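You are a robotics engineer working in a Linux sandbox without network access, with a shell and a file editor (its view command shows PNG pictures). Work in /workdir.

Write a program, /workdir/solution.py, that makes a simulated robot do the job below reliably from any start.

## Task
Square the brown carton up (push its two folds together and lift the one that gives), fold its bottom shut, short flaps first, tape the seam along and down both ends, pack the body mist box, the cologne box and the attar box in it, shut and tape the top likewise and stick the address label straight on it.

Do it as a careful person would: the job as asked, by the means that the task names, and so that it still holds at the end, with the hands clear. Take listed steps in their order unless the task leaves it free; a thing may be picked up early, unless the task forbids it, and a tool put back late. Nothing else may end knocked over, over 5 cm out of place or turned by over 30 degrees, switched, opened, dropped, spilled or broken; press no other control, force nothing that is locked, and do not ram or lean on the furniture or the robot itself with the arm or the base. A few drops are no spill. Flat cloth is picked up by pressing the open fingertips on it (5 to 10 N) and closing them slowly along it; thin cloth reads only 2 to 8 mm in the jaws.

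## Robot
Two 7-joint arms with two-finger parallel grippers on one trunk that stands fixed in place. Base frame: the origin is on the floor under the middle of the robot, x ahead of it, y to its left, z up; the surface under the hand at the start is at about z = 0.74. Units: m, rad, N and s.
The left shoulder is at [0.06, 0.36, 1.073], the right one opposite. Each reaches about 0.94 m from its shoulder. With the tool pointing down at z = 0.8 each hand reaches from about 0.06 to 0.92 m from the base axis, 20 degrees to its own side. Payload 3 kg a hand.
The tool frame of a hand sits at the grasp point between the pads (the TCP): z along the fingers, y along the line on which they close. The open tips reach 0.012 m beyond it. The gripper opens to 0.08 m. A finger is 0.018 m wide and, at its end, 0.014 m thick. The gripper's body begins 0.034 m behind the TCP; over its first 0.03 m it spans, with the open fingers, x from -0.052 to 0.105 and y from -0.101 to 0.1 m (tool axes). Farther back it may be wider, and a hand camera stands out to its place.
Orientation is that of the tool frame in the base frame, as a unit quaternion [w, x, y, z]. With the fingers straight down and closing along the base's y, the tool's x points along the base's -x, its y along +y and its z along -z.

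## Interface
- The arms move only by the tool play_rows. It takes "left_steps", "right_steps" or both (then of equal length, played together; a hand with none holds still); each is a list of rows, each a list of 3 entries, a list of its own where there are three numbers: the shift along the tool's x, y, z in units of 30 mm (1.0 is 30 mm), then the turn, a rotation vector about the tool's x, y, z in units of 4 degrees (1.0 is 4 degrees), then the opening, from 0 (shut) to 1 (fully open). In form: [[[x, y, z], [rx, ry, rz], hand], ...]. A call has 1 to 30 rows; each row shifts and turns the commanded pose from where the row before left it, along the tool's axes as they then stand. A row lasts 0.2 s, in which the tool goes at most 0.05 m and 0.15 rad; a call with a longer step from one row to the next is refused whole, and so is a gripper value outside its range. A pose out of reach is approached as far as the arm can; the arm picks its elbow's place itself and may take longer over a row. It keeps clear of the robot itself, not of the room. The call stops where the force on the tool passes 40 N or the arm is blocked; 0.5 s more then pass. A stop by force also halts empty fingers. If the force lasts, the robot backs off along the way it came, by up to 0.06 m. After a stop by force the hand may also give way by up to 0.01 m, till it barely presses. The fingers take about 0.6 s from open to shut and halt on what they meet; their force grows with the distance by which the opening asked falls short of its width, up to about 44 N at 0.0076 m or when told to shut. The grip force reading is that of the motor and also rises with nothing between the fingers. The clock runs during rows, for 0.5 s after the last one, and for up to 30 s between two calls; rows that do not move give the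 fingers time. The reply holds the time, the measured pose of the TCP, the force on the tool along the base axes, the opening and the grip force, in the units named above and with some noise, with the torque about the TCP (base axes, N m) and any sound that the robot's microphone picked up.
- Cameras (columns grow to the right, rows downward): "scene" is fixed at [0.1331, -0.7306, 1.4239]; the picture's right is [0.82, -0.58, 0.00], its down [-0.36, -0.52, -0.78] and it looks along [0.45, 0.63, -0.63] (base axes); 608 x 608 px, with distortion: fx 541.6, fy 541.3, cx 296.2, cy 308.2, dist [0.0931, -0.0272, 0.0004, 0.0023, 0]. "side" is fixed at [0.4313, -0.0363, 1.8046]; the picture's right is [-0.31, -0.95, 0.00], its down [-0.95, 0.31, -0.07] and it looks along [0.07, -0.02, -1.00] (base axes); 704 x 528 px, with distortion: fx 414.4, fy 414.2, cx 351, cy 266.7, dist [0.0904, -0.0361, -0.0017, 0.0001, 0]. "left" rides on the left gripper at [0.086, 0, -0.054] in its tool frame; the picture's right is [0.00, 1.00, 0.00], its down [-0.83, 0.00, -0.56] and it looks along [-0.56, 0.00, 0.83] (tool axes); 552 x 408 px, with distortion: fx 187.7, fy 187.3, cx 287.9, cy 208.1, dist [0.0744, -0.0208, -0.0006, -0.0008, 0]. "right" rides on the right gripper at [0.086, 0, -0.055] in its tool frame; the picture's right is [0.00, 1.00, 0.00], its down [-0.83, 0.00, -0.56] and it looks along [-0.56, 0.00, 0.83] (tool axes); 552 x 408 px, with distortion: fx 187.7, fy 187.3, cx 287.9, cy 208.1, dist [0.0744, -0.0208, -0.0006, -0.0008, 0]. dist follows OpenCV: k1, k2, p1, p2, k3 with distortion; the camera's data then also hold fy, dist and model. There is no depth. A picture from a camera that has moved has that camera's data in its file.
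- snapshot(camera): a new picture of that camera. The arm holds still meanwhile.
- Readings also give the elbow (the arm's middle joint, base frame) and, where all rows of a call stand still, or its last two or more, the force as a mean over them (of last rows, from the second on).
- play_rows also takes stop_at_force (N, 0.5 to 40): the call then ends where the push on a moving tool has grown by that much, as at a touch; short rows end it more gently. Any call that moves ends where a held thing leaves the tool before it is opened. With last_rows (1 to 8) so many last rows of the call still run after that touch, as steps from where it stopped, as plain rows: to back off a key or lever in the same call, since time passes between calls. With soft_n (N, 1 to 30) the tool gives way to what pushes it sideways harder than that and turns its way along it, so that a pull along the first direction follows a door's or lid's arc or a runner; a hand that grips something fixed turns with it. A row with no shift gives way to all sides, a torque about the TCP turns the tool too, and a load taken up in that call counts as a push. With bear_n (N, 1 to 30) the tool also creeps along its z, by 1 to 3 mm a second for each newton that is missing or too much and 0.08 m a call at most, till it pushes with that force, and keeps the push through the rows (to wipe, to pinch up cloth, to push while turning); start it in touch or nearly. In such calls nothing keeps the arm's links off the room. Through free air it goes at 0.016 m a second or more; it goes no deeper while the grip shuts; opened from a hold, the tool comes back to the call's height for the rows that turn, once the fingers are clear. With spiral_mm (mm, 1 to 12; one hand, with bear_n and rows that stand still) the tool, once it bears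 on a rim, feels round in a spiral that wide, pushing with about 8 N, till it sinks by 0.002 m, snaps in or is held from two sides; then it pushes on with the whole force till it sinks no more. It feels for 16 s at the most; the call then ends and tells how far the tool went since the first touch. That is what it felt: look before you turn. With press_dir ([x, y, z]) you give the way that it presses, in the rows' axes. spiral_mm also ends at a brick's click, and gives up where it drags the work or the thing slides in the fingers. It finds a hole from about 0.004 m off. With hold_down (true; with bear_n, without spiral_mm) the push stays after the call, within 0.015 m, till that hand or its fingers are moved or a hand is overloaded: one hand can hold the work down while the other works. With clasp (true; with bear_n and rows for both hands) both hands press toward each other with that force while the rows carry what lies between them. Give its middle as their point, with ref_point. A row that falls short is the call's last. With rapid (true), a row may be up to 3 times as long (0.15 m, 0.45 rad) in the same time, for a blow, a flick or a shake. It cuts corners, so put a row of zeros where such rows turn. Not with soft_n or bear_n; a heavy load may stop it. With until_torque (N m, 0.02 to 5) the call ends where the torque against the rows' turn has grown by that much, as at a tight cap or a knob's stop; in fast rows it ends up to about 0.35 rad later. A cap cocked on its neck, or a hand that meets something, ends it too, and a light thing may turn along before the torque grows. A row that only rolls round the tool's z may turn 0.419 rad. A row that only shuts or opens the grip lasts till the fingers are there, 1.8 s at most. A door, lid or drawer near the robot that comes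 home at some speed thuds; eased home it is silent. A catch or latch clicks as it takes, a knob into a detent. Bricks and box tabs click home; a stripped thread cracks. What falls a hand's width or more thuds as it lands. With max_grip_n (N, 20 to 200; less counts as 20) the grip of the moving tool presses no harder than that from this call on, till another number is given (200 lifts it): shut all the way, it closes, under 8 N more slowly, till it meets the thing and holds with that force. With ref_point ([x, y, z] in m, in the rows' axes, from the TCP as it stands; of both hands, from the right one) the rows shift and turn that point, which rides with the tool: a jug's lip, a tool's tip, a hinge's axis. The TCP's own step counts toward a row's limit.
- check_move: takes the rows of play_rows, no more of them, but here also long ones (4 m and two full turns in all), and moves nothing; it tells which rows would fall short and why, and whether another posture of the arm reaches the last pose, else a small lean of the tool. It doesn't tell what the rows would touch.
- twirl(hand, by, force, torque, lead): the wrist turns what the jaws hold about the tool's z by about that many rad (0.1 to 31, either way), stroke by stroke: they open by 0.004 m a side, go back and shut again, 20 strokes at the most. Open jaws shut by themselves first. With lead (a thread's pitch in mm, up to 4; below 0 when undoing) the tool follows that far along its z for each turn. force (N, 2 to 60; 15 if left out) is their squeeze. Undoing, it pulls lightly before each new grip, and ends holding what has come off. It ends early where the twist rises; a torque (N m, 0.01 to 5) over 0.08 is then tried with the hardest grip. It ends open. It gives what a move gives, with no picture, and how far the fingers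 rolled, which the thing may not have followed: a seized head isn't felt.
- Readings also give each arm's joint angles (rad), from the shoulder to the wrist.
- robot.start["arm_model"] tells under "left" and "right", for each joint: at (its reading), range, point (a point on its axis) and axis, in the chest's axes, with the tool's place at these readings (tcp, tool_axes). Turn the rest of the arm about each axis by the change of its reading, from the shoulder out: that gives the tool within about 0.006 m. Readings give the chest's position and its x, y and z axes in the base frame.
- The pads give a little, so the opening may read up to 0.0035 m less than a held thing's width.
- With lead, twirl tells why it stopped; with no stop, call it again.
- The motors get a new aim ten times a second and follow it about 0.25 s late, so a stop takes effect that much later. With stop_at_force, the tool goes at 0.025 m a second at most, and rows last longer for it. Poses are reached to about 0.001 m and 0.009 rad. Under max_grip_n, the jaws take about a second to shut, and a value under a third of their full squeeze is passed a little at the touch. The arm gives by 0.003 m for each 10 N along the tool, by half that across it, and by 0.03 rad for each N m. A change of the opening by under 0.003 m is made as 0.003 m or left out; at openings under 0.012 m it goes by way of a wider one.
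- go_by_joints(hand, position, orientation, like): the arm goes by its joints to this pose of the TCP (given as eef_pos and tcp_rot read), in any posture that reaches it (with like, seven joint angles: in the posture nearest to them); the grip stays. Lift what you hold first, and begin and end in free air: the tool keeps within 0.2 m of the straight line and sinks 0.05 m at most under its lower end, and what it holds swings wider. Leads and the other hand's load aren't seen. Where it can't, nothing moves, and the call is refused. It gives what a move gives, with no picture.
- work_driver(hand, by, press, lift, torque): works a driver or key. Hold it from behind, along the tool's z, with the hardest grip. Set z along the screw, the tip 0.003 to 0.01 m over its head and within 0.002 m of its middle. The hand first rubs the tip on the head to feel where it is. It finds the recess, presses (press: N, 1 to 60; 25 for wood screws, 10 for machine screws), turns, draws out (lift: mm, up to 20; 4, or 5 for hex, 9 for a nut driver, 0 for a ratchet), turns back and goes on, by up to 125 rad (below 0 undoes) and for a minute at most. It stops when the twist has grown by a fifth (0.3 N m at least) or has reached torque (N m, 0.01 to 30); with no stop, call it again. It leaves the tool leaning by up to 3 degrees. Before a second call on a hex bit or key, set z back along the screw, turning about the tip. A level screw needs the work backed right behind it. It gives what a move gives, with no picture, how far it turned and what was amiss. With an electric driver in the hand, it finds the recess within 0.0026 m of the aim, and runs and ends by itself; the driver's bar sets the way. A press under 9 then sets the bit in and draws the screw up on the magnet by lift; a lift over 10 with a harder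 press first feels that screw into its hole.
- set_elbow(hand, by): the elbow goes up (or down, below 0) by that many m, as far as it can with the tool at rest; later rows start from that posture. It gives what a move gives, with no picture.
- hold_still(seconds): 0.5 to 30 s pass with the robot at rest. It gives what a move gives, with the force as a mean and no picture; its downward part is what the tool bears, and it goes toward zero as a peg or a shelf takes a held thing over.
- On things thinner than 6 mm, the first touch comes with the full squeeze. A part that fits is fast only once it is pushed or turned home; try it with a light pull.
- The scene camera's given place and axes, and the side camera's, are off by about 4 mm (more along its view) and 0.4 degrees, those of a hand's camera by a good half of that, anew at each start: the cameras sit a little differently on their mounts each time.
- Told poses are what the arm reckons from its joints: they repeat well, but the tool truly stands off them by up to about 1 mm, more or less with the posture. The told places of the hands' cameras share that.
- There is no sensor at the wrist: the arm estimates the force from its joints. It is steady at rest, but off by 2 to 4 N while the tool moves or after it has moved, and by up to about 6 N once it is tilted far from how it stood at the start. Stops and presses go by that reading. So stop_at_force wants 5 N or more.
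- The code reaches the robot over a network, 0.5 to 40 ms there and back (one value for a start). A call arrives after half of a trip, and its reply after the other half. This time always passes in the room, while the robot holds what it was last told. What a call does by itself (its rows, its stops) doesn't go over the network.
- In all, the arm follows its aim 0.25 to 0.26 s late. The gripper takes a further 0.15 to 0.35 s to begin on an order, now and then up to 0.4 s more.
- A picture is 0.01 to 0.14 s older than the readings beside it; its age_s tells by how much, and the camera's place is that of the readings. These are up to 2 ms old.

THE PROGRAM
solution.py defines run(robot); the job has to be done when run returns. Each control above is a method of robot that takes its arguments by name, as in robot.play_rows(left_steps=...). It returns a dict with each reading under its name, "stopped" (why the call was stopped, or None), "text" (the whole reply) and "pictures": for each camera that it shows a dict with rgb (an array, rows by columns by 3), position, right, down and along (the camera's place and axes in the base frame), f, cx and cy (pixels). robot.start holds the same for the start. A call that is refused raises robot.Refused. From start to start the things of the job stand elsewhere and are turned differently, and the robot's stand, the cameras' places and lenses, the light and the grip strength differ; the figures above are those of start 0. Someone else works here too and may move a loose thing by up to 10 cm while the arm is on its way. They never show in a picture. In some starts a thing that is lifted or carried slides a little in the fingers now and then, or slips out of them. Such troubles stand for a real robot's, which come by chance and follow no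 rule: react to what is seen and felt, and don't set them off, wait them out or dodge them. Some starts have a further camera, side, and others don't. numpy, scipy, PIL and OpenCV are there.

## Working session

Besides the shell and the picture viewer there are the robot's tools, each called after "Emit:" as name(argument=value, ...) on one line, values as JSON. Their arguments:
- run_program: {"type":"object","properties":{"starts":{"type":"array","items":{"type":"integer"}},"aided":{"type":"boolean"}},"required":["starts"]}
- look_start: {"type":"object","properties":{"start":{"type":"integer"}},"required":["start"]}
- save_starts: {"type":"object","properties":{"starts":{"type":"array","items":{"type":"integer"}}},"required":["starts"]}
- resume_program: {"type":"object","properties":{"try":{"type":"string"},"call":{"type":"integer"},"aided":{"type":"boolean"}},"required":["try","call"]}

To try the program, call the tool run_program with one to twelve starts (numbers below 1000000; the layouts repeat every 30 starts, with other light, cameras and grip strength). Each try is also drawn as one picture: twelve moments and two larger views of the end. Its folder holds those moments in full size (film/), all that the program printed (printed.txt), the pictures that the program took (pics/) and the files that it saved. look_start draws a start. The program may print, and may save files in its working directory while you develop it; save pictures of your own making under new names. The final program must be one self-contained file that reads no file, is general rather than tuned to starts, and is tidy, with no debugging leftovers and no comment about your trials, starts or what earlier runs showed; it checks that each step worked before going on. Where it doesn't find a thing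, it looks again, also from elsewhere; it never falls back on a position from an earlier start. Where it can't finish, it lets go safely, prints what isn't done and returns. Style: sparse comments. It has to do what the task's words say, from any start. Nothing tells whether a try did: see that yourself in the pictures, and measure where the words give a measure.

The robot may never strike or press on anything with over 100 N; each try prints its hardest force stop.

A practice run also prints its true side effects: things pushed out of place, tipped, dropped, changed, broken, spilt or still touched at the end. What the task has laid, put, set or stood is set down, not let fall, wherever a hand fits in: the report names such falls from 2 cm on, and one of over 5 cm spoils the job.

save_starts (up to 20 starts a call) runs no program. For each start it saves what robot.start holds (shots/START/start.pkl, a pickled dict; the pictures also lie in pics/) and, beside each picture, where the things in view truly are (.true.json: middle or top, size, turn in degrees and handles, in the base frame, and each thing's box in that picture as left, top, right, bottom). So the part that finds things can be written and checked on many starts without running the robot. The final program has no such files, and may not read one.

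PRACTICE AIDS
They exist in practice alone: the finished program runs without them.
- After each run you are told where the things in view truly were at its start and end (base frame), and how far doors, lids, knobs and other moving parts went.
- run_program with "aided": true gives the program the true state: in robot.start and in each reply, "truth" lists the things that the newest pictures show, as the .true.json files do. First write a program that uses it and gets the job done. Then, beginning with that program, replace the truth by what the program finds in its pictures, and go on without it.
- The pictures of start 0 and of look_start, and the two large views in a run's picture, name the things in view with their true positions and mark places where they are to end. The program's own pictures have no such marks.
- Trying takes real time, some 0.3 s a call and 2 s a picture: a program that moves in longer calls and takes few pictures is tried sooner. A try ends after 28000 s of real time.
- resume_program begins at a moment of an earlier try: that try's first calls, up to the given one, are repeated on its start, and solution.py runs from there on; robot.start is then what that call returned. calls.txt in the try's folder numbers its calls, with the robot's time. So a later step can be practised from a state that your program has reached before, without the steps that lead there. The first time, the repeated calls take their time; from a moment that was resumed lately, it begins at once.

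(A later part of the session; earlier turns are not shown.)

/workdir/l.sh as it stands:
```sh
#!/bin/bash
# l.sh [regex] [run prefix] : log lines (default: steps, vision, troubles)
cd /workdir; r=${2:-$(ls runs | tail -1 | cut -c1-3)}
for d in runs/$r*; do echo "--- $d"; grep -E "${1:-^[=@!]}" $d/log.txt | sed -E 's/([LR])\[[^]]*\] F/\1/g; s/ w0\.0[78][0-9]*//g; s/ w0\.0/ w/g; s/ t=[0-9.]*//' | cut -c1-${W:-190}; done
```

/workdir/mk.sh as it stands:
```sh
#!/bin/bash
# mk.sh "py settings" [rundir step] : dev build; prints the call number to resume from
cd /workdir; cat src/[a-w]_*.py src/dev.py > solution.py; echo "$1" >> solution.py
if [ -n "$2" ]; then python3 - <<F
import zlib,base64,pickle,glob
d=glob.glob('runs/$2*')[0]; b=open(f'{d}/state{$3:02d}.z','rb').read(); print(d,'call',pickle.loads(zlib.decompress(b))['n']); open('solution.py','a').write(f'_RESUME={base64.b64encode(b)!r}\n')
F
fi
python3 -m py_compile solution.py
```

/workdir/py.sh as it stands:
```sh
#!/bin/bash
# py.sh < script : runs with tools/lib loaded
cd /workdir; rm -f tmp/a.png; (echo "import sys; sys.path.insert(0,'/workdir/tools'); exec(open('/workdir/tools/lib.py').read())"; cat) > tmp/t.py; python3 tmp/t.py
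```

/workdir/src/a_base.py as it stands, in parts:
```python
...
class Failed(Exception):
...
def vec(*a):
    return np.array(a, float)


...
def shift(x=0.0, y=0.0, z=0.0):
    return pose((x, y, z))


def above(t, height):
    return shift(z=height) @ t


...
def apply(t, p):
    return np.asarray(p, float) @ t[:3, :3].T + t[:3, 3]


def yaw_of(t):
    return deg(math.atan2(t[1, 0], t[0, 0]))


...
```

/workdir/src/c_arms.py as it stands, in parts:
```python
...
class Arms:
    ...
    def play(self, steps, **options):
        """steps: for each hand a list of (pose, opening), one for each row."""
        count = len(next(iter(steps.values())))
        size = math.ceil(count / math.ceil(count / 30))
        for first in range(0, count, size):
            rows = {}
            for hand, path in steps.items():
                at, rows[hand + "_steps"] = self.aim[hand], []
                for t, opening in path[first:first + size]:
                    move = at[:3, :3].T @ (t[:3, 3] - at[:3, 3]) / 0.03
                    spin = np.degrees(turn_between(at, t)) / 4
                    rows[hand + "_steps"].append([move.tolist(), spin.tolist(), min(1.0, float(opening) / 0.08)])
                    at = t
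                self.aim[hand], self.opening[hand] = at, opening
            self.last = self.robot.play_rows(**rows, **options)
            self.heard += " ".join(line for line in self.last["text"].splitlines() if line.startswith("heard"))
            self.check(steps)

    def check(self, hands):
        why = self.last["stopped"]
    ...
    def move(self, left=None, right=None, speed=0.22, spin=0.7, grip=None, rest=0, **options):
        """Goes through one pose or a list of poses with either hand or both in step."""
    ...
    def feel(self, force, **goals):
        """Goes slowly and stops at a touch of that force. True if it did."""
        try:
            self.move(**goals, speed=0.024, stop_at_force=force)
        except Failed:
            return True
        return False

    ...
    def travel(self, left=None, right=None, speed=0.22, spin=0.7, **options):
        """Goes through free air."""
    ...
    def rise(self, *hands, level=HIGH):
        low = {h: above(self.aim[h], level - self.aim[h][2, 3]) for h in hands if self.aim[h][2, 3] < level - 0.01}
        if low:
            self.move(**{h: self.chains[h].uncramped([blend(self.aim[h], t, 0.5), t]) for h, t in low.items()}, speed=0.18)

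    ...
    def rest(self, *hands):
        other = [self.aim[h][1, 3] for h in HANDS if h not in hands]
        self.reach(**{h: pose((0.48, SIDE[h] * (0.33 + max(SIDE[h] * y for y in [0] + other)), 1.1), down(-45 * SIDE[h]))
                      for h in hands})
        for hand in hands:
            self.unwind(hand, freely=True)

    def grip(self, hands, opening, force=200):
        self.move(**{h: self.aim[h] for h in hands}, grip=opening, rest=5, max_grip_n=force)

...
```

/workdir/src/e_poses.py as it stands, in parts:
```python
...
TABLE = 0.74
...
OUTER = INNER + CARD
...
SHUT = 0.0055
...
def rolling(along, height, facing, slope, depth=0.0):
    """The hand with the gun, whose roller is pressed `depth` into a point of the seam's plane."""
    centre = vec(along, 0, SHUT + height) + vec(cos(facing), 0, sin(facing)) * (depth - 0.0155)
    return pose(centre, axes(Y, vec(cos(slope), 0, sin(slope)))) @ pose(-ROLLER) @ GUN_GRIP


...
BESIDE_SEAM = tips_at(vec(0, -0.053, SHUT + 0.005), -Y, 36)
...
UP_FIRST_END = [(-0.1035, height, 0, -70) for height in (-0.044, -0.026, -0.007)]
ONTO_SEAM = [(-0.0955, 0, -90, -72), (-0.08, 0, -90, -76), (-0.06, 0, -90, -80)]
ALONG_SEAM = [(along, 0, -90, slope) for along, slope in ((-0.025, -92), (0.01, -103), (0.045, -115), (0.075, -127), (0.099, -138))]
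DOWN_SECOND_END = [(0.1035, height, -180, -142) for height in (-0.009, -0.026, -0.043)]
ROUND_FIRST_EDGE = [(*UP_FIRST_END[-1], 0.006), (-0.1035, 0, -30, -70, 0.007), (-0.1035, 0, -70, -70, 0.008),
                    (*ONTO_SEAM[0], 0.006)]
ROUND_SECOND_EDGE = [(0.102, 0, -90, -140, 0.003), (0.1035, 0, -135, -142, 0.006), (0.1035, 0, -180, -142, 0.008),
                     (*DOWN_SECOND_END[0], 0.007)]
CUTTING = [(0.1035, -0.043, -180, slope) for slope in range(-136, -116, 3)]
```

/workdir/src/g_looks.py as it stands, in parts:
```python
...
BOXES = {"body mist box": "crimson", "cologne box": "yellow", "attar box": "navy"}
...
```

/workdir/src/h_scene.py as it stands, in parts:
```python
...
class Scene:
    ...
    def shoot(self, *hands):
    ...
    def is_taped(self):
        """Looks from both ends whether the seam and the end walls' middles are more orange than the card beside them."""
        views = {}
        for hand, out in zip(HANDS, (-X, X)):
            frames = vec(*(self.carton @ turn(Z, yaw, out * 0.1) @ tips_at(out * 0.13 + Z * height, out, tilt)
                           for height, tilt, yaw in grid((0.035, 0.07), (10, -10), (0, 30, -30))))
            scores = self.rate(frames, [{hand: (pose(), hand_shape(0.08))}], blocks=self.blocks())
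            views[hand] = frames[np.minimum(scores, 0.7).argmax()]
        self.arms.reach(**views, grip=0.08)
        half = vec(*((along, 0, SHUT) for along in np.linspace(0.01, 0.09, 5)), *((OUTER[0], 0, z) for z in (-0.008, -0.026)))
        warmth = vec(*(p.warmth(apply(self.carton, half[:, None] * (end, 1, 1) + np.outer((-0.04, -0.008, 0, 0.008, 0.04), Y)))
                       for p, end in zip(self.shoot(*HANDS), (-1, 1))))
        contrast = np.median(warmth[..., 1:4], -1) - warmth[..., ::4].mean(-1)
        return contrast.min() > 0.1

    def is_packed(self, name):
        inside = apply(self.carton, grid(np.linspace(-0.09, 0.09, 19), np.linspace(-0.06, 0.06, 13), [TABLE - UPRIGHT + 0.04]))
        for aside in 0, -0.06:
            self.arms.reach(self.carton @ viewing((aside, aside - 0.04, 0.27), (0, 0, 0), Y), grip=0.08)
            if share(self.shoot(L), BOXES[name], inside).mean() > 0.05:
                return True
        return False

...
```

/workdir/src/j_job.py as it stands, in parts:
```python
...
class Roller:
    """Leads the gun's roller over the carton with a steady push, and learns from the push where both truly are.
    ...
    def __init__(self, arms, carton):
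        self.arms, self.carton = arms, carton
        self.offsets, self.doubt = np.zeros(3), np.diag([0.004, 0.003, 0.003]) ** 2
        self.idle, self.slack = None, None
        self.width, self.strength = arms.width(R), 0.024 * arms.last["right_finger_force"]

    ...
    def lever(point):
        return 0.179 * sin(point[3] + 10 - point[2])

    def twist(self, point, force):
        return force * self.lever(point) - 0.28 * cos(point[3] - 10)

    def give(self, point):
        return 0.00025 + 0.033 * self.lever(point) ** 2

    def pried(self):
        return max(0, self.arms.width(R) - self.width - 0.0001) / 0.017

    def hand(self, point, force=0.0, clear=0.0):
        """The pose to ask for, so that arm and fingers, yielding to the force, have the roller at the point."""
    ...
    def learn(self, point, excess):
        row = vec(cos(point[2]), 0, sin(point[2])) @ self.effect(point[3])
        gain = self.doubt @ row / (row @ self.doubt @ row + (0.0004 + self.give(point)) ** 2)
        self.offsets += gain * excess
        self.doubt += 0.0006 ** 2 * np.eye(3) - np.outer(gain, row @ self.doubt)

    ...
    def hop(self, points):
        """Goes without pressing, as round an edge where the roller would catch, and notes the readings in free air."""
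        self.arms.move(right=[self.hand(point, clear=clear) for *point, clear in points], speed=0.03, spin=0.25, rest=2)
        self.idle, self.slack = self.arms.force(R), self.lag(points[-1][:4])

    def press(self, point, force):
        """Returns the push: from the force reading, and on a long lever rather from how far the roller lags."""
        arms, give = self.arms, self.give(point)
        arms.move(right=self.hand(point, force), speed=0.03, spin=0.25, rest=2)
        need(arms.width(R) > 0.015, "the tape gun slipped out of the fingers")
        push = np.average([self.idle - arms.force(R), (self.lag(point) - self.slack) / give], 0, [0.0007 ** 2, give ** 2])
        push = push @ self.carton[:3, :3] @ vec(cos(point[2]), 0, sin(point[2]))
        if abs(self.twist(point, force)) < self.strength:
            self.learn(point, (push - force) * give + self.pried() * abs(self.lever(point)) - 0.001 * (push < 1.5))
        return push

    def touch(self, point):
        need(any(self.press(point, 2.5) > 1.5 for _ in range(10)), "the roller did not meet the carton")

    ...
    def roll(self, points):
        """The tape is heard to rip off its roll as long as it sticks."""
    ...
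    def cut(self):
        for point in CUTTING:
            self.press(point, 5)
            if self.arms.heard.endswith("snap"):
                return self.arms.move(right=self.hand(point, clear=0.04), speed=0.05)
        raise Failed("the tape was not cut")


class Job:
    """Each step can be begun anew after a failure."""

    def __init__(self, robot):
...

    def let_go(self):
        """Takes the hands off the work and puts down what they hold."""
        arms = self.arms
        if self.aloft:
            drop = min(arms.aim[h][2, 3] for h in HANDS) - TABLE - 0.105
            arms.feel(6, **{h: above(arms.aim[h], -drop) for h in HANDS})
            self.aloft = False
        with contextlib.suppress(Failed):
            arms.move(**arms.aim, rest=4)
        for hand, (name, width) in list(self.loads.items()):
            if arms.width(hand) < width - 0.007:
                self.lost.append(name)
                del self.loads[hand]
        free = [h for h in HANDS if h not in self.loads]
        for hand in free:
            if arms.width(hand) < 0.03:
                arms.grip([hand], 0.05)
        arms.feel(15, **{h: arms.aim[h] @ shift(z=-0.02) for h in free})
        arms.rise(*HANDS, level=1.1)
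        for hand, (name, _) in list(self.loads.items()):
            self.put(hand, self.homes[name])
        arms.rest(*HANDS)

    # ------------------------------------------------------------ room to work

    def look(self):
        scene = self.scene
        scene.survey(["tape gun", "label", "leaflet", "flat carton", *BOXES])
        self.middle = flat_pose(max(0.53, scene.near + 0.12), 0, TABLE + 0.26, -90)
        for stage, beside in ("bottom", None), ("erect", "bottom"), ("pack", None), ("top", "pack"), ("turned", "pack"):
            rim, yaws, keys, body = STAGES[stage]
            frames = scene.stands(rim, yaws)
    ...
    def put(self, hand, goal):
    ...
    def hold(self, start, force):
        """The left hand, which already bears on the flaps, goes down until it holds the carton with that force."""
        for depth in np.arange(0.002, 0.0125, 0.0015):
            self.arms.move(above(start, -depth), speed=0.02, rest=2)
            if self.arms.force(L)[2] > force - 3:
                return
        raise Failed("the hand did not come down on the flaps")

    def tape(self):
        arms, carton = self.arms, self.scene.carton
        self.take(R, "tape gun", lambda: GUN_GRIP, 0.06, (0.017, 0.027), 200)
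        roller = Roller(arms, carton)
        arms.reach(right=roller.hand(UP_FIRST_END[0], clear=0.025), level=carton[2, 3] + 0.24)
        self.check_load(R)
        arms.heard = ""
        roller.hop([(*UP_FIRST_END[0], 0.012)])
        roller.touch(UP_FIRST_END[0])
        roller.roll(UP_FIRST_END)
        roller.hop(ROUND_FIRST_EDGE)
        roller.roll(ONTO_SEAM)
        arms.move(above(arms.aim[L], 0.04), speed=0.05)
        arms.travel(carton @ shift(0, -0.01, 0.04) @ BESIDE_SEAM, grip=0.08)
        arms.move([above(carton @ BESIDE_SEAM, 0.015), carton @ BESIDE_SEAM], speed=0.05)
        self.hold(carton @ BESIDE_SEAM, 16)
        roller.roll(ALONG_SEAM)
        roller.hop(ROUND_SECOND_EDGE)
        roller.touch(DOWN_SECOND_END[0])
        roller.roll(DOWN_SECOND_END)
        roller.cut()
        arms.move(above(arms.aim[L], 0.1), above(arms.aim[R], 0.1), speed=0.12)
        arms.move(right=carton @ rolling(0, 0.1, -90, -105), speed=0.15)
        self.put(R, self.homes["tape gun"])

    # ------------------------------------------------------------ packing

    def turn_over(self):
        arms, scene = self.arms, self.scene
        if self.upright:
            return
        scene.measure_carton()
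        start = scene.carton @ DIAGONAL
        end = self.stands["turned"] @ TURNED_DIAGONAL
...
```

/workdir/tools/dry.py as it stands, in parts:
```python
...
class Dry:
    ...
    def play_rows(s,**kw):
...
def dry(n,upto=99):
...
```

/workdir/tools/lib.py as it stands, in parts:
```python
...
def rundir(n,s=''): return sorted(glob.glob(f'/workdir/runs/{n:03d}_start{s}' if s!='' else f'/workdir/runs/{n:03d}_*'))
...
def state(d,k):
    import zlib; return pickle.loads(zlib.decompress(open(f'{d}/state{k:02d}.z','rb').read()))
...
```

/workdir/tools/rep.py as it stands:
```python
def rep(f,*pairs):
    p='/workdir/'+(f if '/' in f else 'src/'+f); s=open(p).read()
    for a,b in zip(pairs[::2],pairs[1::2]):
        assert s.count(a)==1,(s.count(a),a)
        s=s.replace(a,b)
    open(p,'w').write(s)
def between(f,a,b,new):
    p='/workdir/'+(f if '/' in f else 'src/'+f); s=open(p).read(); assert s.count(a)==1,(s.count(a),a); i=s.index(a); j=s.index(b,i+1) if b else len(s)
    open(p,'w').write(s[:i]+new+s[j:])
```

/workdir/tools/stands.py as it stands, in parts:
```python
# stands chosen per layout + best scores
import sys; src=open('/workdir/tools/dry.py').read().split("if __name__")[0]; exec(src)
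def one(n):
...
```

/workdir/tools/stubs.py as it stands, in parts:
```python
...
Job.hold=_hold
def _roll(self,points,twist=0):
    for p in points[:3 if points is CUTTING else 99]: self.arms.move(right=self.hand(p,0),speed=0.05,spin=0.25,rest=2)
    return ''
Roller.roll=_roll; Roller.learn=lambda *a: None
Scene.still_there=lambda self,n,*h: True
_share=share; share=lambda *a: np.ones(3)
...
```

```bash
cd /workdir && ./l.sh '^[@!]|put.tape|hop|press.' 051 | cut -c1-130
```

```text
--- runs/051_start3
@carton 2 s0.38 0.85 0.84 (0.411,0.037,-143) err -2,-2,-0.0 skew 1 [79, 80, 1, 0]
@carton 4 s0.46 0.74 0.73 (0.424,0.031,-144) err -1,-0,0.5 skew 2 [86, 85, 91, 89]
@see tape gun s0.90 0.94 (0.453,-0.555,10) err -1,1,0.2
@still_there 6 tape gun right 0.92 True
#149 hop.tape R[-2,-2,-3] w22 | gun=[604,165,981]y-146t91
#150 press.touch R[1,2,-3] w22 | gun=[595,158,982]y-146t91
#151 press.roll R[3,1,-4] w266 heard: rip | gun=[595,158,979]y-146t91
#152 press.roll R[2,2,-3] w268 heard: rip | gun=[595,157,997]y-146t91
#153 press.roll R[2,2,-4] w268 heard: rip | gun=[595,157,1015]y-147t91
#154 hop.tape R[-2,-1,-2] w22 | gun=[572,141,1045]y-148t91
#155 press.roll R[-1,0,4] w229 heard: rip | gun=[571,140,1040]y-145t90
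#156 press.roll R[-1,-1,-2] w229 heard: rip | gun=[552,126,1047]y-145t90
#157 press.roll R[-1,-1,-2] w229 
#158 press.roll R[-1,-1,-2] w229 
#159 press.roll R[-1,-1,-2] w229 
#160 press.roll R[-1,-1,-2] w229 
#161 press.roll R[-1,-1,4] w229 
#162 press.roll R[0,0,7] w231 heard: rip | gun=[530,110,1055]y-144t90
#168 press.roll R[-1,-1,5] w233 heard: rip, rip | gun=[478,71,1065]y-145t90
#169 press.roll R[-1,-1,5] w233 
#170 press.roll R[-1,-1,5] w233 
#171 press.roll R[-1,-1,5] w233 
#172 press.roll R[-1,-2,4] w233 | gun=[478,71,1065]y-142t90
#173 press.roll R[-2,-2,6] w233 | gun=[478,71,1065]y-144t90
#174 press.roll R[0,0,10] w22 heard: rip | gun=[431,36,1075]y36t90
#175 press.roll R[0,-1,6] w229 heard: rip, rip | gun=[378,-3,1075]y36t90
#176 press.roll R[-1,-1,6] w242 heard: rip, rip | gun=[330,-39,1069]y36t90
#177 press.roll R[-1,-2,2] w238 heard: rip | gun=[289,-69,1056]y36t90
#178 press.roll R[-1,-1,5] w242 
#179 hop.tape R[-1,-2,-3] w22 | gun=[260,-89,1027]y36t90
#180 press.touch R[-4,-2,-3] w233 | gun=[267,-85,1026]y36t90
#181 press.roll R[-5,-4,-3] w282 heard: rip | gun=[268,-83,1024]y36t90
#182 press.roll R[-5,-4,-3] w288 
#183 press.roll R[-5,-4,-3] w29 heard: rip | gun=[268,-83,1007]y37t90
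#184 press.roll R[-4,-3,-4] w29 heard: rip | gun=[269,-83,990]y37t90
#185 press.roll R[-5,-4,-4] w297 
#186 press.cut R[-1,-2,-3] w297 | gun=[280,-75,997]y36t90
#187 press.cut R[-3,-3,-4] w297 heard: snap | gun=[286,-71,1000]y36t90
#194 put.tape R[0,0,-4] w22 | gun=[468,-559,780]y11t10
#195 put.tape R[-1,0,-1] w22 | gun=[466,-553,769]y10t0
#196 put.tape R[-1,1,0] w42 
#197 put.tape R[-1,0,0] w42 
@is_taped 8 True
```

```bash
cd /workdir && grep -A14 'FAILED' runs/050_start3/log.txt | head -16 | sed -E 's/([LR])\[[^]]*\] F/\1/g' | cut -c1-170; sed -n '88,200p' src/dev.py; sed -n '20,140p' tools/dry.py
```

```text
!FAILED the tape did not stick shut tape roll
pic 7 fail scene 
#161 let_go t=311.5 L[-1,1,17] w0.0451 R[5,3,-3] w0.0317 
#162 let_go t=313.0 L[1,0,4] w0.0455 | bb=79 fb=69 carton=[376,87,861]y-145t90 gun=[588,156,1002]y-147t91
#163 let_go t=314.8 L[0,1,0] w0.0451 R[-1,-1,-3] w0.022 heard: snap | bb=51 fb=51 rb=87 carton=[328,55,861]y-144t90 gun=[570,143,1052]y-145t91 rw=90
#164 carry.put t=319.9 R[-1,-1,-4] w0.022 | fb=46 carton=[360,32,861]y-154t90 gun=[476,-611,1096]y19t70
#165 carry.put/J t=321.9 R[-1,-2,-4] w0.022 | gun=[475,-612,1099]y19t70
#166 carry.put t=324.5 R[0,0,-4] w0.022 | gun=[475,-613,863]y19t70
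#167 put.let_go t=328.2 R[-2,0,-2] w0.022 | gun=[465,-559,779]y10t10
#168 put.let_go t=329.3 R[-2,0,0] w0.022 | gun=[464,-554,769]y10t0
#169 put.let_go t=331.4 R[-1,-1,1] w0.042 
#170 put.let_go t=332.9 R[-1,1,0] w0.042 
#171 let_go t=335.4 R[-1,0,0] w0.042 
#172 let_go t=338.4 L[1,1,1] w0.0451 R[-1,1,-1] w0.042 
#173 let_go/J t=340.4 L[0,0,0] w0.0451 
--
_let_go = Job.let_go
def _let_go2(self):
    e = _sys.exc_info()[1]
    log('!FAILED', str(e)[:70], *[f.name for f in _tb.extract_tb(e.__traceback__) if f.name not in ('attempt', 'need', 'play', 'check', 'move')]); self.arms.robot.snapshot('scene', 'fail')
    self.arms.robot.fails += 1
    if _STRICT or self.arms.robot.fails > _FAILS: raise KeyError(e)
    _let_go(self)
Job.let_go = _let_go2
def run(robot):
    spy = Spy(robot); first = 0
    if _RESUME:
        st = _pickle.loads(_z.decompress(_b64.b64decode(_RESUME))); spy.start = st['start']; first = st['k']; spy.n = st['n']; spy.truth = st['truth']; spy.seen = st['seen']
    job = spy.job = Job(spy)
    if _RESUME:
        job.__dict__.update(st['job']); job.scene.__dict__.update(st['scene']); job.arms.__dict__.update(st['arms'])
    strip = lambda r: {k: v for k, v in r.items() if k not in ('pictures', 'truth')}
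    for k, (name, step) in list(enumerate(job.steps()))[first:_UPTO]:
        job.arms.last = strip(job.arms.last); but = lambda o, *n: {a: b for a, b in o.__dict__.items() if a not in n}
        open(f'state{k:02d}.z', 'wb').write(_z.compress(_pickle.dumps(dict(k=k, n=spy.n, start=strip(spy.start), truth=spy.truth, seen=spy.seen, job=but(job, 'arms', 'scene'), scene=but(job.scene, 'arms'), arms=but(job.arms, 'robot', 'chains')))))
        log(f'== {k} {name} call {spy.n} real {_time.time() - _T0:.0f}', *([s[0] + _fmt(v) for s, v in job.stands.items()] if k == 1 else []))
        try: job.attempt(step)
        except (Failed, KeyError, robot.Refused) as e:
            print('Stopped at', k, name, str(e)[:100]); log('!STOP', k, repr(e)[:100]); return
        except Exception:
            log('!CRASH', _tb.format_exc()); raise
        if k in _PEEK: spy.snapshot('scene', f'after{k}')
    job.arms.rest(*HANDS); log('== done real', round(_time.time() - _T0))
        t,P,D=fwd(c,q); e=np.append(goal[:3,3]-t[:3,3],t[:3,:3]@turn_between(t,goal))
        if np.linalg.norm(e)<3e-4: return q
        J=np.vstack([np.cross(D,t[:3,3]-P).T,D.T]); st=J.T@np.linalg.solve(J@J.T+1e-5*np.eye(6),e)
        stuck=((q<=c.low)&(st<0))|((q>=c.high)&(st>0))
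        if stuck.any(): J=J*~stuck; st=J.T@np.linalg.solve(J@J.T+1e-5*np.eye(6),e)
        q=np.clip(q+st/max(1,np.abs(st).max()/0.3),c.low,c.high)
class Dry:
    class Refused(Exception): pass
    def __init__(s,n):
        st=pickle.load(open(f'/workdir/shots/{n}/start.pkl','rb')); s.st=st
        s.ch={h:Chain(st['arm_model'][h],vec(*st['chest position'])) for h in (L,R)}
        s.q={h:np.array(st[h+'_joint angles']) for h in (L,R)}; s.w={h:st[h+'_grip_width'] for h in (L,R)}
        s.T={h:pose(st[h+'_eef_pos'],Rotation.from_quat(np.roll(st[h+'_tcp_rot'],-1)).as_matrix()) for h in (L,R)}
        s.n=0; s.clock=0; s.worst={}; s.job=None; s.pics=0; s.jumps=0
        s.start=dict(st); s.start.update(s.reply())
    def tag(s):
        f=sys._getframe(); out=[]
        while f:
            o=f.f_locals.get('self')
            if isinstance(o,(Job,Roller,Scene)) and f.f_code.co_name not in('attempt',): out.append(f.f_code.co_name+(':'+str(f.f_lineno-J0) if isinstance(o,Job) and not any(':' in x for x in out) else ''))
            f=f.f_back
        return f'{s.step}.'+'<'.join(out[:2])
    def boxes(s):
        sc=s.job.scene; out={'pole':[(shift(-0.168,0,1.3),vec(.03,.03,.6))],'table':[(shift(sc.near+.8,0,.64),vec(.8,1,.1))]}
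        for n,p in sc.places.items():
            if n in BULK and not(n=='tape gun' and R in s.job.loads): out[n.split()[0]]=[(p@m,h) for m,h in BULK[n]]
        if sc.carton is not None and s.step!=4:
            K=sc.carton; b=[]
            for o,a in zip(SIDES,sc.flaps):
                F=K@pose(on_flap(o,0,0),axes(Z,o)); w=0.17-abs(o@INNER)
                b+=[(F@shift(0.002,0,-0.085),vec(.002,w,.085))]
                if not s.flaps_move: b+=[(F@turn(Y,-a)@shift(0.002,0,0.035),vec(.002,w,.035))]
            out['K']=b
        return out
    def parts(s,h):
        t,p,ax=fwd(s.ch[h],s.q[h]); T=s.T[h]; mv=lambda S,T=T: np.column_stack([apply(T,S[:,:3]),S[:,3]])
        out={k:mv(v) for k,v in _HAND.items()}; y=s.w[h]/2+.007
        out['finger']=mv(_sph(_grid([-.002,.002],[-y,y],[.005,-.005,-.015,-.025]),.007))
        e=p[4]+ax[4]*np.dot(p[3]-p[4],ax[4])
        out['wrist']=np.vstack([_sph([p[5],p[5]+.07*ax[5]],.055)])
        out['fore']=np.vstack([_sph(np.linspace(e,p[5],8),.06),_sph([p[3]+.05*ax[3],p[3]-.05*ax[3]],.065)])
        out['base']=np.vstack([_sph(np.linspace(p[1],p[2],6),.065),_sph([p[1]+.06*ax[1],p[1]-.06*ax[1]],.065),_sph(np.linspace(p[1],p[1]-.33*Z,7),.07)])
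        if h==R and R in s.job.loads: out['GUN']=mv(_GUN,T@inv(GUN_GRIP))
        return out
    def check(s,w,moving,boxes):
        P={h:s.parts(h) for h in (L,R)}
        def note(k,d):
            if d<w.get(k,9): w[k]=d
        l=[s.ch[h].links(s.q[h][None])[0] for h in HANDS]; D=cdist(*l); D[:4,:4]=1; note('ARMS',D.min()-GIRTH)
        for h in moving:
            m=np.minimum(s.q[h]-s.ch[h].low,s.ch[h].high-s.q[h]); note(f'{h[0]}.q{m.argmin()+1}',m.min()/5)
            names=np.concatenate([[k]*len(S) for k,S in P[h].items() if k!='base']); A=np.vstack([S for k,S in P[h].items() if k!='base'])
            for b,bl in boxes.items():
                for F,half in bl:
                    q=np.abs(apply(inv(F),A[:,:3]))-half; d=np.linalg.norm(np.maximum(q,0),axis=1)+np.minimum(q.max(1),0)-A[:,3]
                    if b in s.touch: d[names=='finger']=1
                    if b in s.touch and b in('table','K'): d[names=='GUN']=1
                    note(f'{h[0]}.{names[d.argmin()]}-{b}',d.min()+0.004)
            o=P[L if h==R else R]; n2=np.concatenate([[k]*len(S) for k,S in o.items()]); B=np.vstack(list(o.values()))
            d=cdist(A[:,:3],B[:,:3])-A[:,3:]-B[:,3]; i,j=np.unravel_index(d.argmin(),d.shape); note(f'{h[0]}.{names[i]}~{n2[j]}',d[i,j])
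            B=P[h]['base']; d=(cdist(A[:,:3],B[:,:3])-A[:,3:]-B[:,3]).min(1); d[names=='fore']=1; note(f'{h[0]}.{names[d.argmin()]}-own',d.min())
    def reply(s,stopped=None):
        r={'clock':round(s.clock,1),'stopped':stopped,'text':'','pictures':{}}
        for h in (L,R):
            r.update({h+'_eef_pos':s.T[h][:3,3].round(5).tolist(),h+'_tcp_rot':np.roll(Rotation.from_matrix(s.T[h][:3,:3]).as_quat(),1).tolist(),h+'_wrist_force':[0,0,0],h+'_grip_width':s.w[h],h+'_joint angles':s.q[h].tolist()})
        return r
    def play_rows(s,**kw):
        hs=[h for h in (L,R) if h+'_steps' in kw]; w={}; n=len(kw[hs[0]+'_steps']); acc=0; tag=s.tag()
        s.flaps_move=any(k in tag for k in('fold_','splay:','hold'))and 'measure' not in tag
        s.touch={'table','K','flat'} if not any(k in tag for k in('measure','hover','survey')) else set()
        if 'take' in tag or 'put' in tag: s.touch|={'tape','body','cologne','attar'}
        if 'stick' in tag: s.touch|={'feeder'}
        boxes=s.boxes()
        if tag.split('.')[1].startswith('settle'): boxes.pop('K')
        for i in range(n):
            for h in hs:
                r=kw[h+'_steps'][i]; T=s.T[h]@pose(np.array(r[0])*0.03,Rotation.from_rotvec(np.radians(np.array(r[1])*4)).as_matrix()); s.w[h]=r[2]*0.08
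                g=gap(T,s.T[h]); acc+=g[0]+g[1]*0.2
                if g[0]>0.05 or g[1]>0.15: w['TOOLONG']=-1
                q=follow(s.ch[h],T,s.q[h]); s.T[h]=T
                if q is None: w[h[0]+'.REACH']=-1
                else: s.q[h]=q
            if os.environ.get('TR') and re.search(os.environ['TR'],tag) and (i%int(os.environ.get('EV',4))==0 or i==n-1): print(tag,i,*[f'{h[0]} {s.T[h][:3,3].round(2)} {s.q[h].round(2)}'+(f' easy {s.ch[h].postures(s.T[h])[0][0].round(1)}' if os.environ.get('EZ') else '') for h in hs if h[0] in os.environ.get('H','lr')])
            if acc>0.02 or i==n-1: s.check(w,hs,boxes); acc=0
        s.clock+=0.2*n+0.5; s.n+=1
        for k,d in w.items():
            if d<0.008: s.worst.setdefault(tag,{})[k]=min(d,s.worst.get(tag,{}).get(k,9))
        return s.reply()
    def go_by_joints(s,hand,position,orientation,like):
        q=follow(s.ch[hand],s.T[hand],like)
        if q is None: raise s.Refused()
        d=gap(fwd(s.ch[hand],(q+s.q[hand])/2)[0],s.T[hand])[0]
        if d>0.025: s.worst.setdefault(s.tag(),{})[hand[0]+'.JUMP']=-d
        s.q[hand]=q; s.n+=1; s.jumps+=1; s.clock+=1.7; return s.reply()
    def hold_still(s,seconds): s.clock+=seconds; s.n+=1; return s.reply()
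from scipy.spatial.distance import cdist
J0=sum(len(open(f).read().split('\n'))-1 for f in sorted(glob.glob('/workdir/src/[a-i]_*.py')))
exec(open('/workdir/tools/stubs.py').read())
LAY=pickle.load(open('/workdir/tmp/layouts.pkl','rb'))
fmt=lambda K:f'({K[0,3]:.2f},{K[1,3]:.2f},{wrap(yaw_of(K)+130)-130:.0f})'
def dry(n,upto=99):
    global LAYOUT
    LAYOUT=LAY[n]; d=Dry(n); job=Job(d); d.job=job; t=time.time(); out=[]
    for d.step,(name,step) in enumerate(job.steps()[:upto]):
        try: step()
        except Failed as e: out.append(f'  FAILED {name} {e}'); break
    out.insert(0,f'== {n} near {job.scene.near:.2f} t={d.clock:.0f} calls={d.n} pics={d.pics} jumps={d.jumps} cpu={time.time()-t:.0f} '+' '.join(k[0]+fmt(v)+f'{job.scene.rate(v,*STAGES[k][2:])[0]:.1f}' for k,v in job.stands.items()))
    for tag,w in [(t,{k:v for k,v in w.items() if v<0.002 or not re.search('rear~|l.body-K|q4',k)}) for t,w in d.worst.items()]:
        if w: out.append('  '+tag+' '+' '.join(f'{k}={v*5:.2f}' if '.q' in k else k if v==-1 else f'{k}={v*1000:.0f}' for k,v in sorted(w.items(),key=lambda e:e[1])[:3]))
    return '\n'.join(out)
if __name__=='__main__':
    import multiprocessing as mp
    a=[int(x) for x in sys.argv[1:]] or sorted(LAY); up=int(os.environ.get('UPTO',99))
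    with mp.Pool(2) as p:
        for r in p.starmap(dry,[(n,up) for n in a],1): print(r)
```

```bash
cd /workdir && ./e.sh <<'E'
rep('j_job.py','''    def pried(self):
        return max(0, self.arms.width(R) - self.width - 0.0001) / 0.017

''','','''        self.idle, self.slack = None, None
        self.width, self.strength = arms.width(R), 0.024''','''        self.point, self.idle, self.slack = UP_FIRST_END[0], None, None
        self.strength = 0.024''','''        if abs(self.twist(point, force)) < self.strength:
            self.learn(point, (push - force) * give + self.pried() * abs(self.lever(point)) - 0.001 * (push < 1.5))
''','''        self.learn(point, (push - force) * give - 0.001 * (push < 1.5))
''','''        arms, give = self.arms, self.give(point)
''','''        arms, give, self.point = self.arms, self.give(point), point
''','''                return self.arms.move(right=self.hand(point, clear=0.04), speed=0.05)
        raise Failed("the tape was not cut")
''','''                return
        raise Failed("the tape was not cut")

    def leave(self):
        self.arms.move(right=[self.hand(self.point, clear=clear) for clear in (0.005, 0.035)], speed=0.05, spin=0.3)
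''')
between('j_job.py','        arms.heard = ""\n        roller.hop([','    # ------------------------------------------------------------ packing','''        try:
            self.roll_tape(roller)
        finally:
            self.homes["tape gun"] = self.homes["tape gun"] @ shift(np.clip(roller.offsets[0], -0.02, 0.02))
            roller.leave()
        arms.move(above(arms.aim[L], 0.1), above(arms.aim[R], 0.1), speed=0.12)
        arms.move(right=carton @ rolling(0, 0.1, -90, -105), speed=0.15)
        self.put(R, self.homes["tape gun"])

    def roll_tape(self, roller):
        """The left hand holds the carton all along, and steps off the seam when the roller has the flaps."""
        arms, carton = self.arms, self.scene.carton
        arms.heard = ""
        roller.hop([(*UP_FIRST_END[0], 0.012)])
        roller.touch(UP_FIRST_END[0])
        roller.roll(UP_FIRST_END)
        roller.hop(ROUND_FIRST_EDGE)
        roller.roll(ONTO_SEAM)
        arms.move(above(arms.aim[L], 0.04), speed=0.05)
        arms.travel(carton @ shift(0, -0.01, 0.04) @ BESIDE_SEAM, grip=0.08)
        arms.move([above(carton @ BESIDE_SEAM, 0.015), carton @ BESIDE_SEAM], speed=0.05)
        self.hold(carton @ BESIDE_SEAM, 16)
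        roller.roll(ALONG_SEAM)
        roller.hop(ROUND_SECOND_EDGE)
        roller.touch(DOWN_SECOND_END[0])
        roller.roll(DOWN_SECOND_END)
        roller.cut()

''')
between('j_job.py','    def let_go(self):','    # ------------------------------------------------------------ room to work','''    def let_go(self):
        for stage in self.put_down, self.back_off:
            for _ in range(3):
                with contextlib.suppress(Failed):
                    stage()
                    break

    def put_down(self):
        arms = self.arms
        if self.aloft:
            drop = min(arms.aim[h][2, 3] for h in HANDS) - TABLE - 0.105
            arms.feel(6, **{h: above(arms.aim[h], -drop) for h in HANDS})
            self.aloft = False
        arms.move(**arms.aim, rest=4)
        for hand, (name, width) in list(self.loads.items()):
            if arms.width(hand) < width - 0.007:
                self.lost.append(self.loads.pop(hand)[0])
            else:
                arms.rise(hand, level=TABLE + 0.25 if name in BOXES else 1.15)
                self.put(hand, self.homes[name])

    def back_off(self):
        arms = self.arms
        for hand in HANDS:
            if arms.width(hand) < 0.03 and hand not in self.loads:
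                arms.grip([hand], 0.05)
        arms.feel(15, **{h: arms.aim[h] @ shift(z=-0.02) for h in HANDS})
        arms.rest(R)
        arms.rest(L)

''')
rep('c_arms.py','''            self.last = self.robot.play_rows(**rows, **options)
''','''            try:
                self.last = self.robot.play_rows(**rows, **options)
            except self.robot.Refused as why:
                self.last = {**self.last, "stopped": str(why), "text": ""}
''')
between('h_scene.py','        half = vec(*((along, 0, SHUT)','    def is_packed','''        line = [(along, 0, SHUT) for along in np.linspace(-0.09, 0.09, 10)]
        line += [(end * OUTER[0], 0, z) for end in (-1, 1) for z in (-0.008, -0.026)]
        points = apply(self.carton, vec(*line)[:, None] + np.outer((-0.04, -0.008, 0, 0.008, 0.04), Y))
        warmth = vec(*(p.warmth(points) for p in self.shoot(*HANDS)))
        contrast = np.median(warmth[..., 1:4], -1) - warmth[..., ::4].mean(-1)
        # The tape may glare in one of the two views.
        return min(*contrast[:, :10].max(0), *contrast[0, 10:12], *contrast[1, 12:]) > 0.1

''')
E
python3 - <<'E'
s=open('/workdir/tools/stubs.py').read()
a=s.index('def _roll'); b=s.index('Scene.still_there')
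s=s[:a]+'''def _rpress(self,p,force):
    self.point=p; self.arms.move(right=self.hand(p,force),speed=0.03,spin=0.25,rest=2); self.arms.heard='rip'+'snap'*(p==CUTTING[2]); return force
Roller.press=_rpress
'''+s[b:]
open('/workdir/tools/stubs.py','w').write(s)
s=open('/workdir/tools/dry.py').read()
s=s.replace("h+'_wrist_force':[0,0,0],","h+'_wrist_force':[0,0,0],h+'_finger_force':20,")
open('/workdir/tools/dry.py','w').write(s)
E
grep -n "def warmth" -A8 src/f_cam.py; cat tools/layouts.py; cat ds.sh; nproc
```

```text
50:    def warmth(self, points):
51-        red, _, blue = (pick(cv2.GaussianBlur(plane, (0, 0), 1.5), self.project(points)) for plane in self.planes)
52-        return np.log((red + 2) / (blue + 2))
53-
54-
55-def pick(image, pixels):
56-    return ndimage.map_coordinates(image, [pixels[..., 1], pixels[..., 0]], order=1)
57-
58-
# builds tmp/layouts.pkl from runs' pictures
exec(open('/workdir/tools/lib.py').read())
import truth
out=pickle.load(open('/workdir/tmp/layouts.pkl','rb')) if os.path.exists('/workdir/tmp/layouts.pkl') else {}
for d in sorted(glob.glob('/workdir/runs/*')):
    n=int(d.split('/')[-1][:3]); s=int(d.split('start')[1].split('_')[0])%30
    if n<34 or s in out: continue
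    fs=[f for f in files(d) if 'survey' in f][:4]
    if len(fs)<4: continue
    T=truth.truth(s); T.update(raw(files(d)[-1] if n<=36 else fs[-1])['truth'])
    names=['flat carton','tape gun','label','leaflet',*BOXES]
    m=mounts(d); sc=Scene(None); ps=[picture(f,m) for f in files(d,'survey')]; sc.see_table(ps[:4])
    if not all(tr(T,k) is not None or sc.see(k,ps) for k in names): print(s,'missing'); continue
    out[s]=dict(places={k:sc.places[k] if k in sc.places else flat_pose(*tr(T,k)[:2],TABLE,tr(T,k)[2]) for k in names},near=sc.near,left=sc.left,bare=getattr(sc,"top",None) if getattr(sc,"top",None) is not None else sc.bare)
    out[s]['places']['feeder']=out[s]['places']['label']
    print(s,round(sc.near,3),round(sc.left,3),end=' | ')
pickle.dump(out,open('/workdir/tmp/layouts.pkl','wb')); print(sorted(out))
#!/bin/bash
awk '/^==/{h=$2; next} {print h, $0}' /workdir/tmp/dry.txt | grep -vE " l.body-K=2$| ..q4=0.0.$" | cut -c1-120
2
```

```bash
cd /workdir && ./l.sh '^[@!=]' 048_start26 | head -20; ./py.sh <<'E'
d=rundir(48,26)[0]; st=state(d,1); sc=st['scene']
out=pickle.load(open('/workdir/tmp/layouts.pkl','rb'))
out[26]=dict(places=dict(sc['places']),near=sc['near'],left=sc['left'],bare=sc['top']); pickle.dump(out,open('/workdir/tmp/layouts.pkl','wb'))
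print(sc['near'],sc['left'],{k:(v[0,3].round(3),v[1,3].round(3),round(yaw_of(v))) for k,v in sc['places'].items()})
print({k:round(v['near'],2) for k,v in sorted(out.items())})
E
(OMP_NUM_THREADS=1 python3 tools/dry.py > tmp/dry.txt 2>&1 &) ; ./mk.sh "_FAILS=3; _PEEK=range(12)"
```

```text
--- runs/048_start26
== 0 finding the things call 0 real 1
@see tape gun s0.91 0.95 (0.813,-0.546,-12) err 0,-2,-0.4
@see label s0.88 1.00 (0.857,-0.076,-80) err -0,-2,0.1
@see leaflet s0.83 0.76 (1.151,-0.333,-83)
@see flat carton s0.83 0.86 (0.642,-0.283,-101) err 1,-2,0.8
@see body mist box s0.55 0.95 0.41 0.88 0.34 (0.610,0.051,34) err -0,-2,-0.1
@see cologne box s0.50 0.98 0.98 0.49 0.31 (0.767,0.069,6) err -0,-2,-0.0
@see attar box s0.56 0.72 0.72 0.64 0.15 (0.665,0.174,-80) err 0,-2,0.5
== 1 squaring the carton up call 8 real 141 b(0.652,0.010,-112) e(0.652,0.010,-112) p(0.644,-0.050,-120) t(0.651,0.100,160) t(0.630,-0.050,-84)
!#9 hover.look_at_flat L[0,0,-1] R[0,0,2] left hand out of reach, approached as far as the arm can: row 12 (row 12: the arm is stretched; short by 0.038 m and 0.035 rad) 
!FAILED a pose was out of reach erect squeeze lay_out look_at_flat hover reach travel
!#12 let_go L[0,-1,-1] R[1,0,2] left hand out of reach, approached as far as the arm can: row 2 (row 2: the arm is stretched; short by 0.004 m and 0.0 rad) 
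!#13 let_go L[0,0,0] R[0,0,1] left hand out of reach, approached as far as the arm can: row 1 (row 1: the arm is stretched; short by 0.016 m and 0.0 rad) 
!STOP 1 Failed('a pose was out of reach')
0.5250000000000004 0.43500000000000116 {'tape gun': (np.float64(0.813), np.float64(-0.546), -12), 'label': (np.float64(0.857), np.float64(-0.076), -80), 'feeder': (np.float64(0.857), np.float64(-0.076), -80), 'leaflet': (np.float64(1.151), np.float64(-0.333), -83), 'flat carton': (np.float64(0.642), np.float64(-0.283), -101), 'body mist box': (np.float64(0.61), np.float64(0.051), 34), 'cologne box': (np.float64(0.767), np.float64(0.069), 6), 'attar box': (np.float64(0.665), np.float64(0.174), -80)}
{0: np.float64(0.27), 1: np.float64(0.27), 2: np.float64(0.23), 3: np.float64(0.22), 4: np.float64(0.27), 5: np.float64(0.23), 6: np.float64(0.32), 7: np.float64(0.23), 8: np.float64(0.33), 9: np.float64(0.37), 10: np.float64(0.22), 11: np.float64(0.28), 12: np.float64(0.22), 13: np.float64(0.27), 14: np.float64(0.22), 15: np.float64(0.22), 16: np.float64(0.33), 17: np.float64(0.23), 18: np.float64(0.22), 19: np.float64(0.22), 20: np.float64(0.28), 21: np.float64(0.33), 22: np.float64(0.23), 23: np.float64(0.23), 24: np.float64(0.22), 25: np.float64(0.27), 26: np.float64(0.53), 27: np.float64(0.27), 28: np.float64(0.38), 29: np.float64(0.33)}
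```

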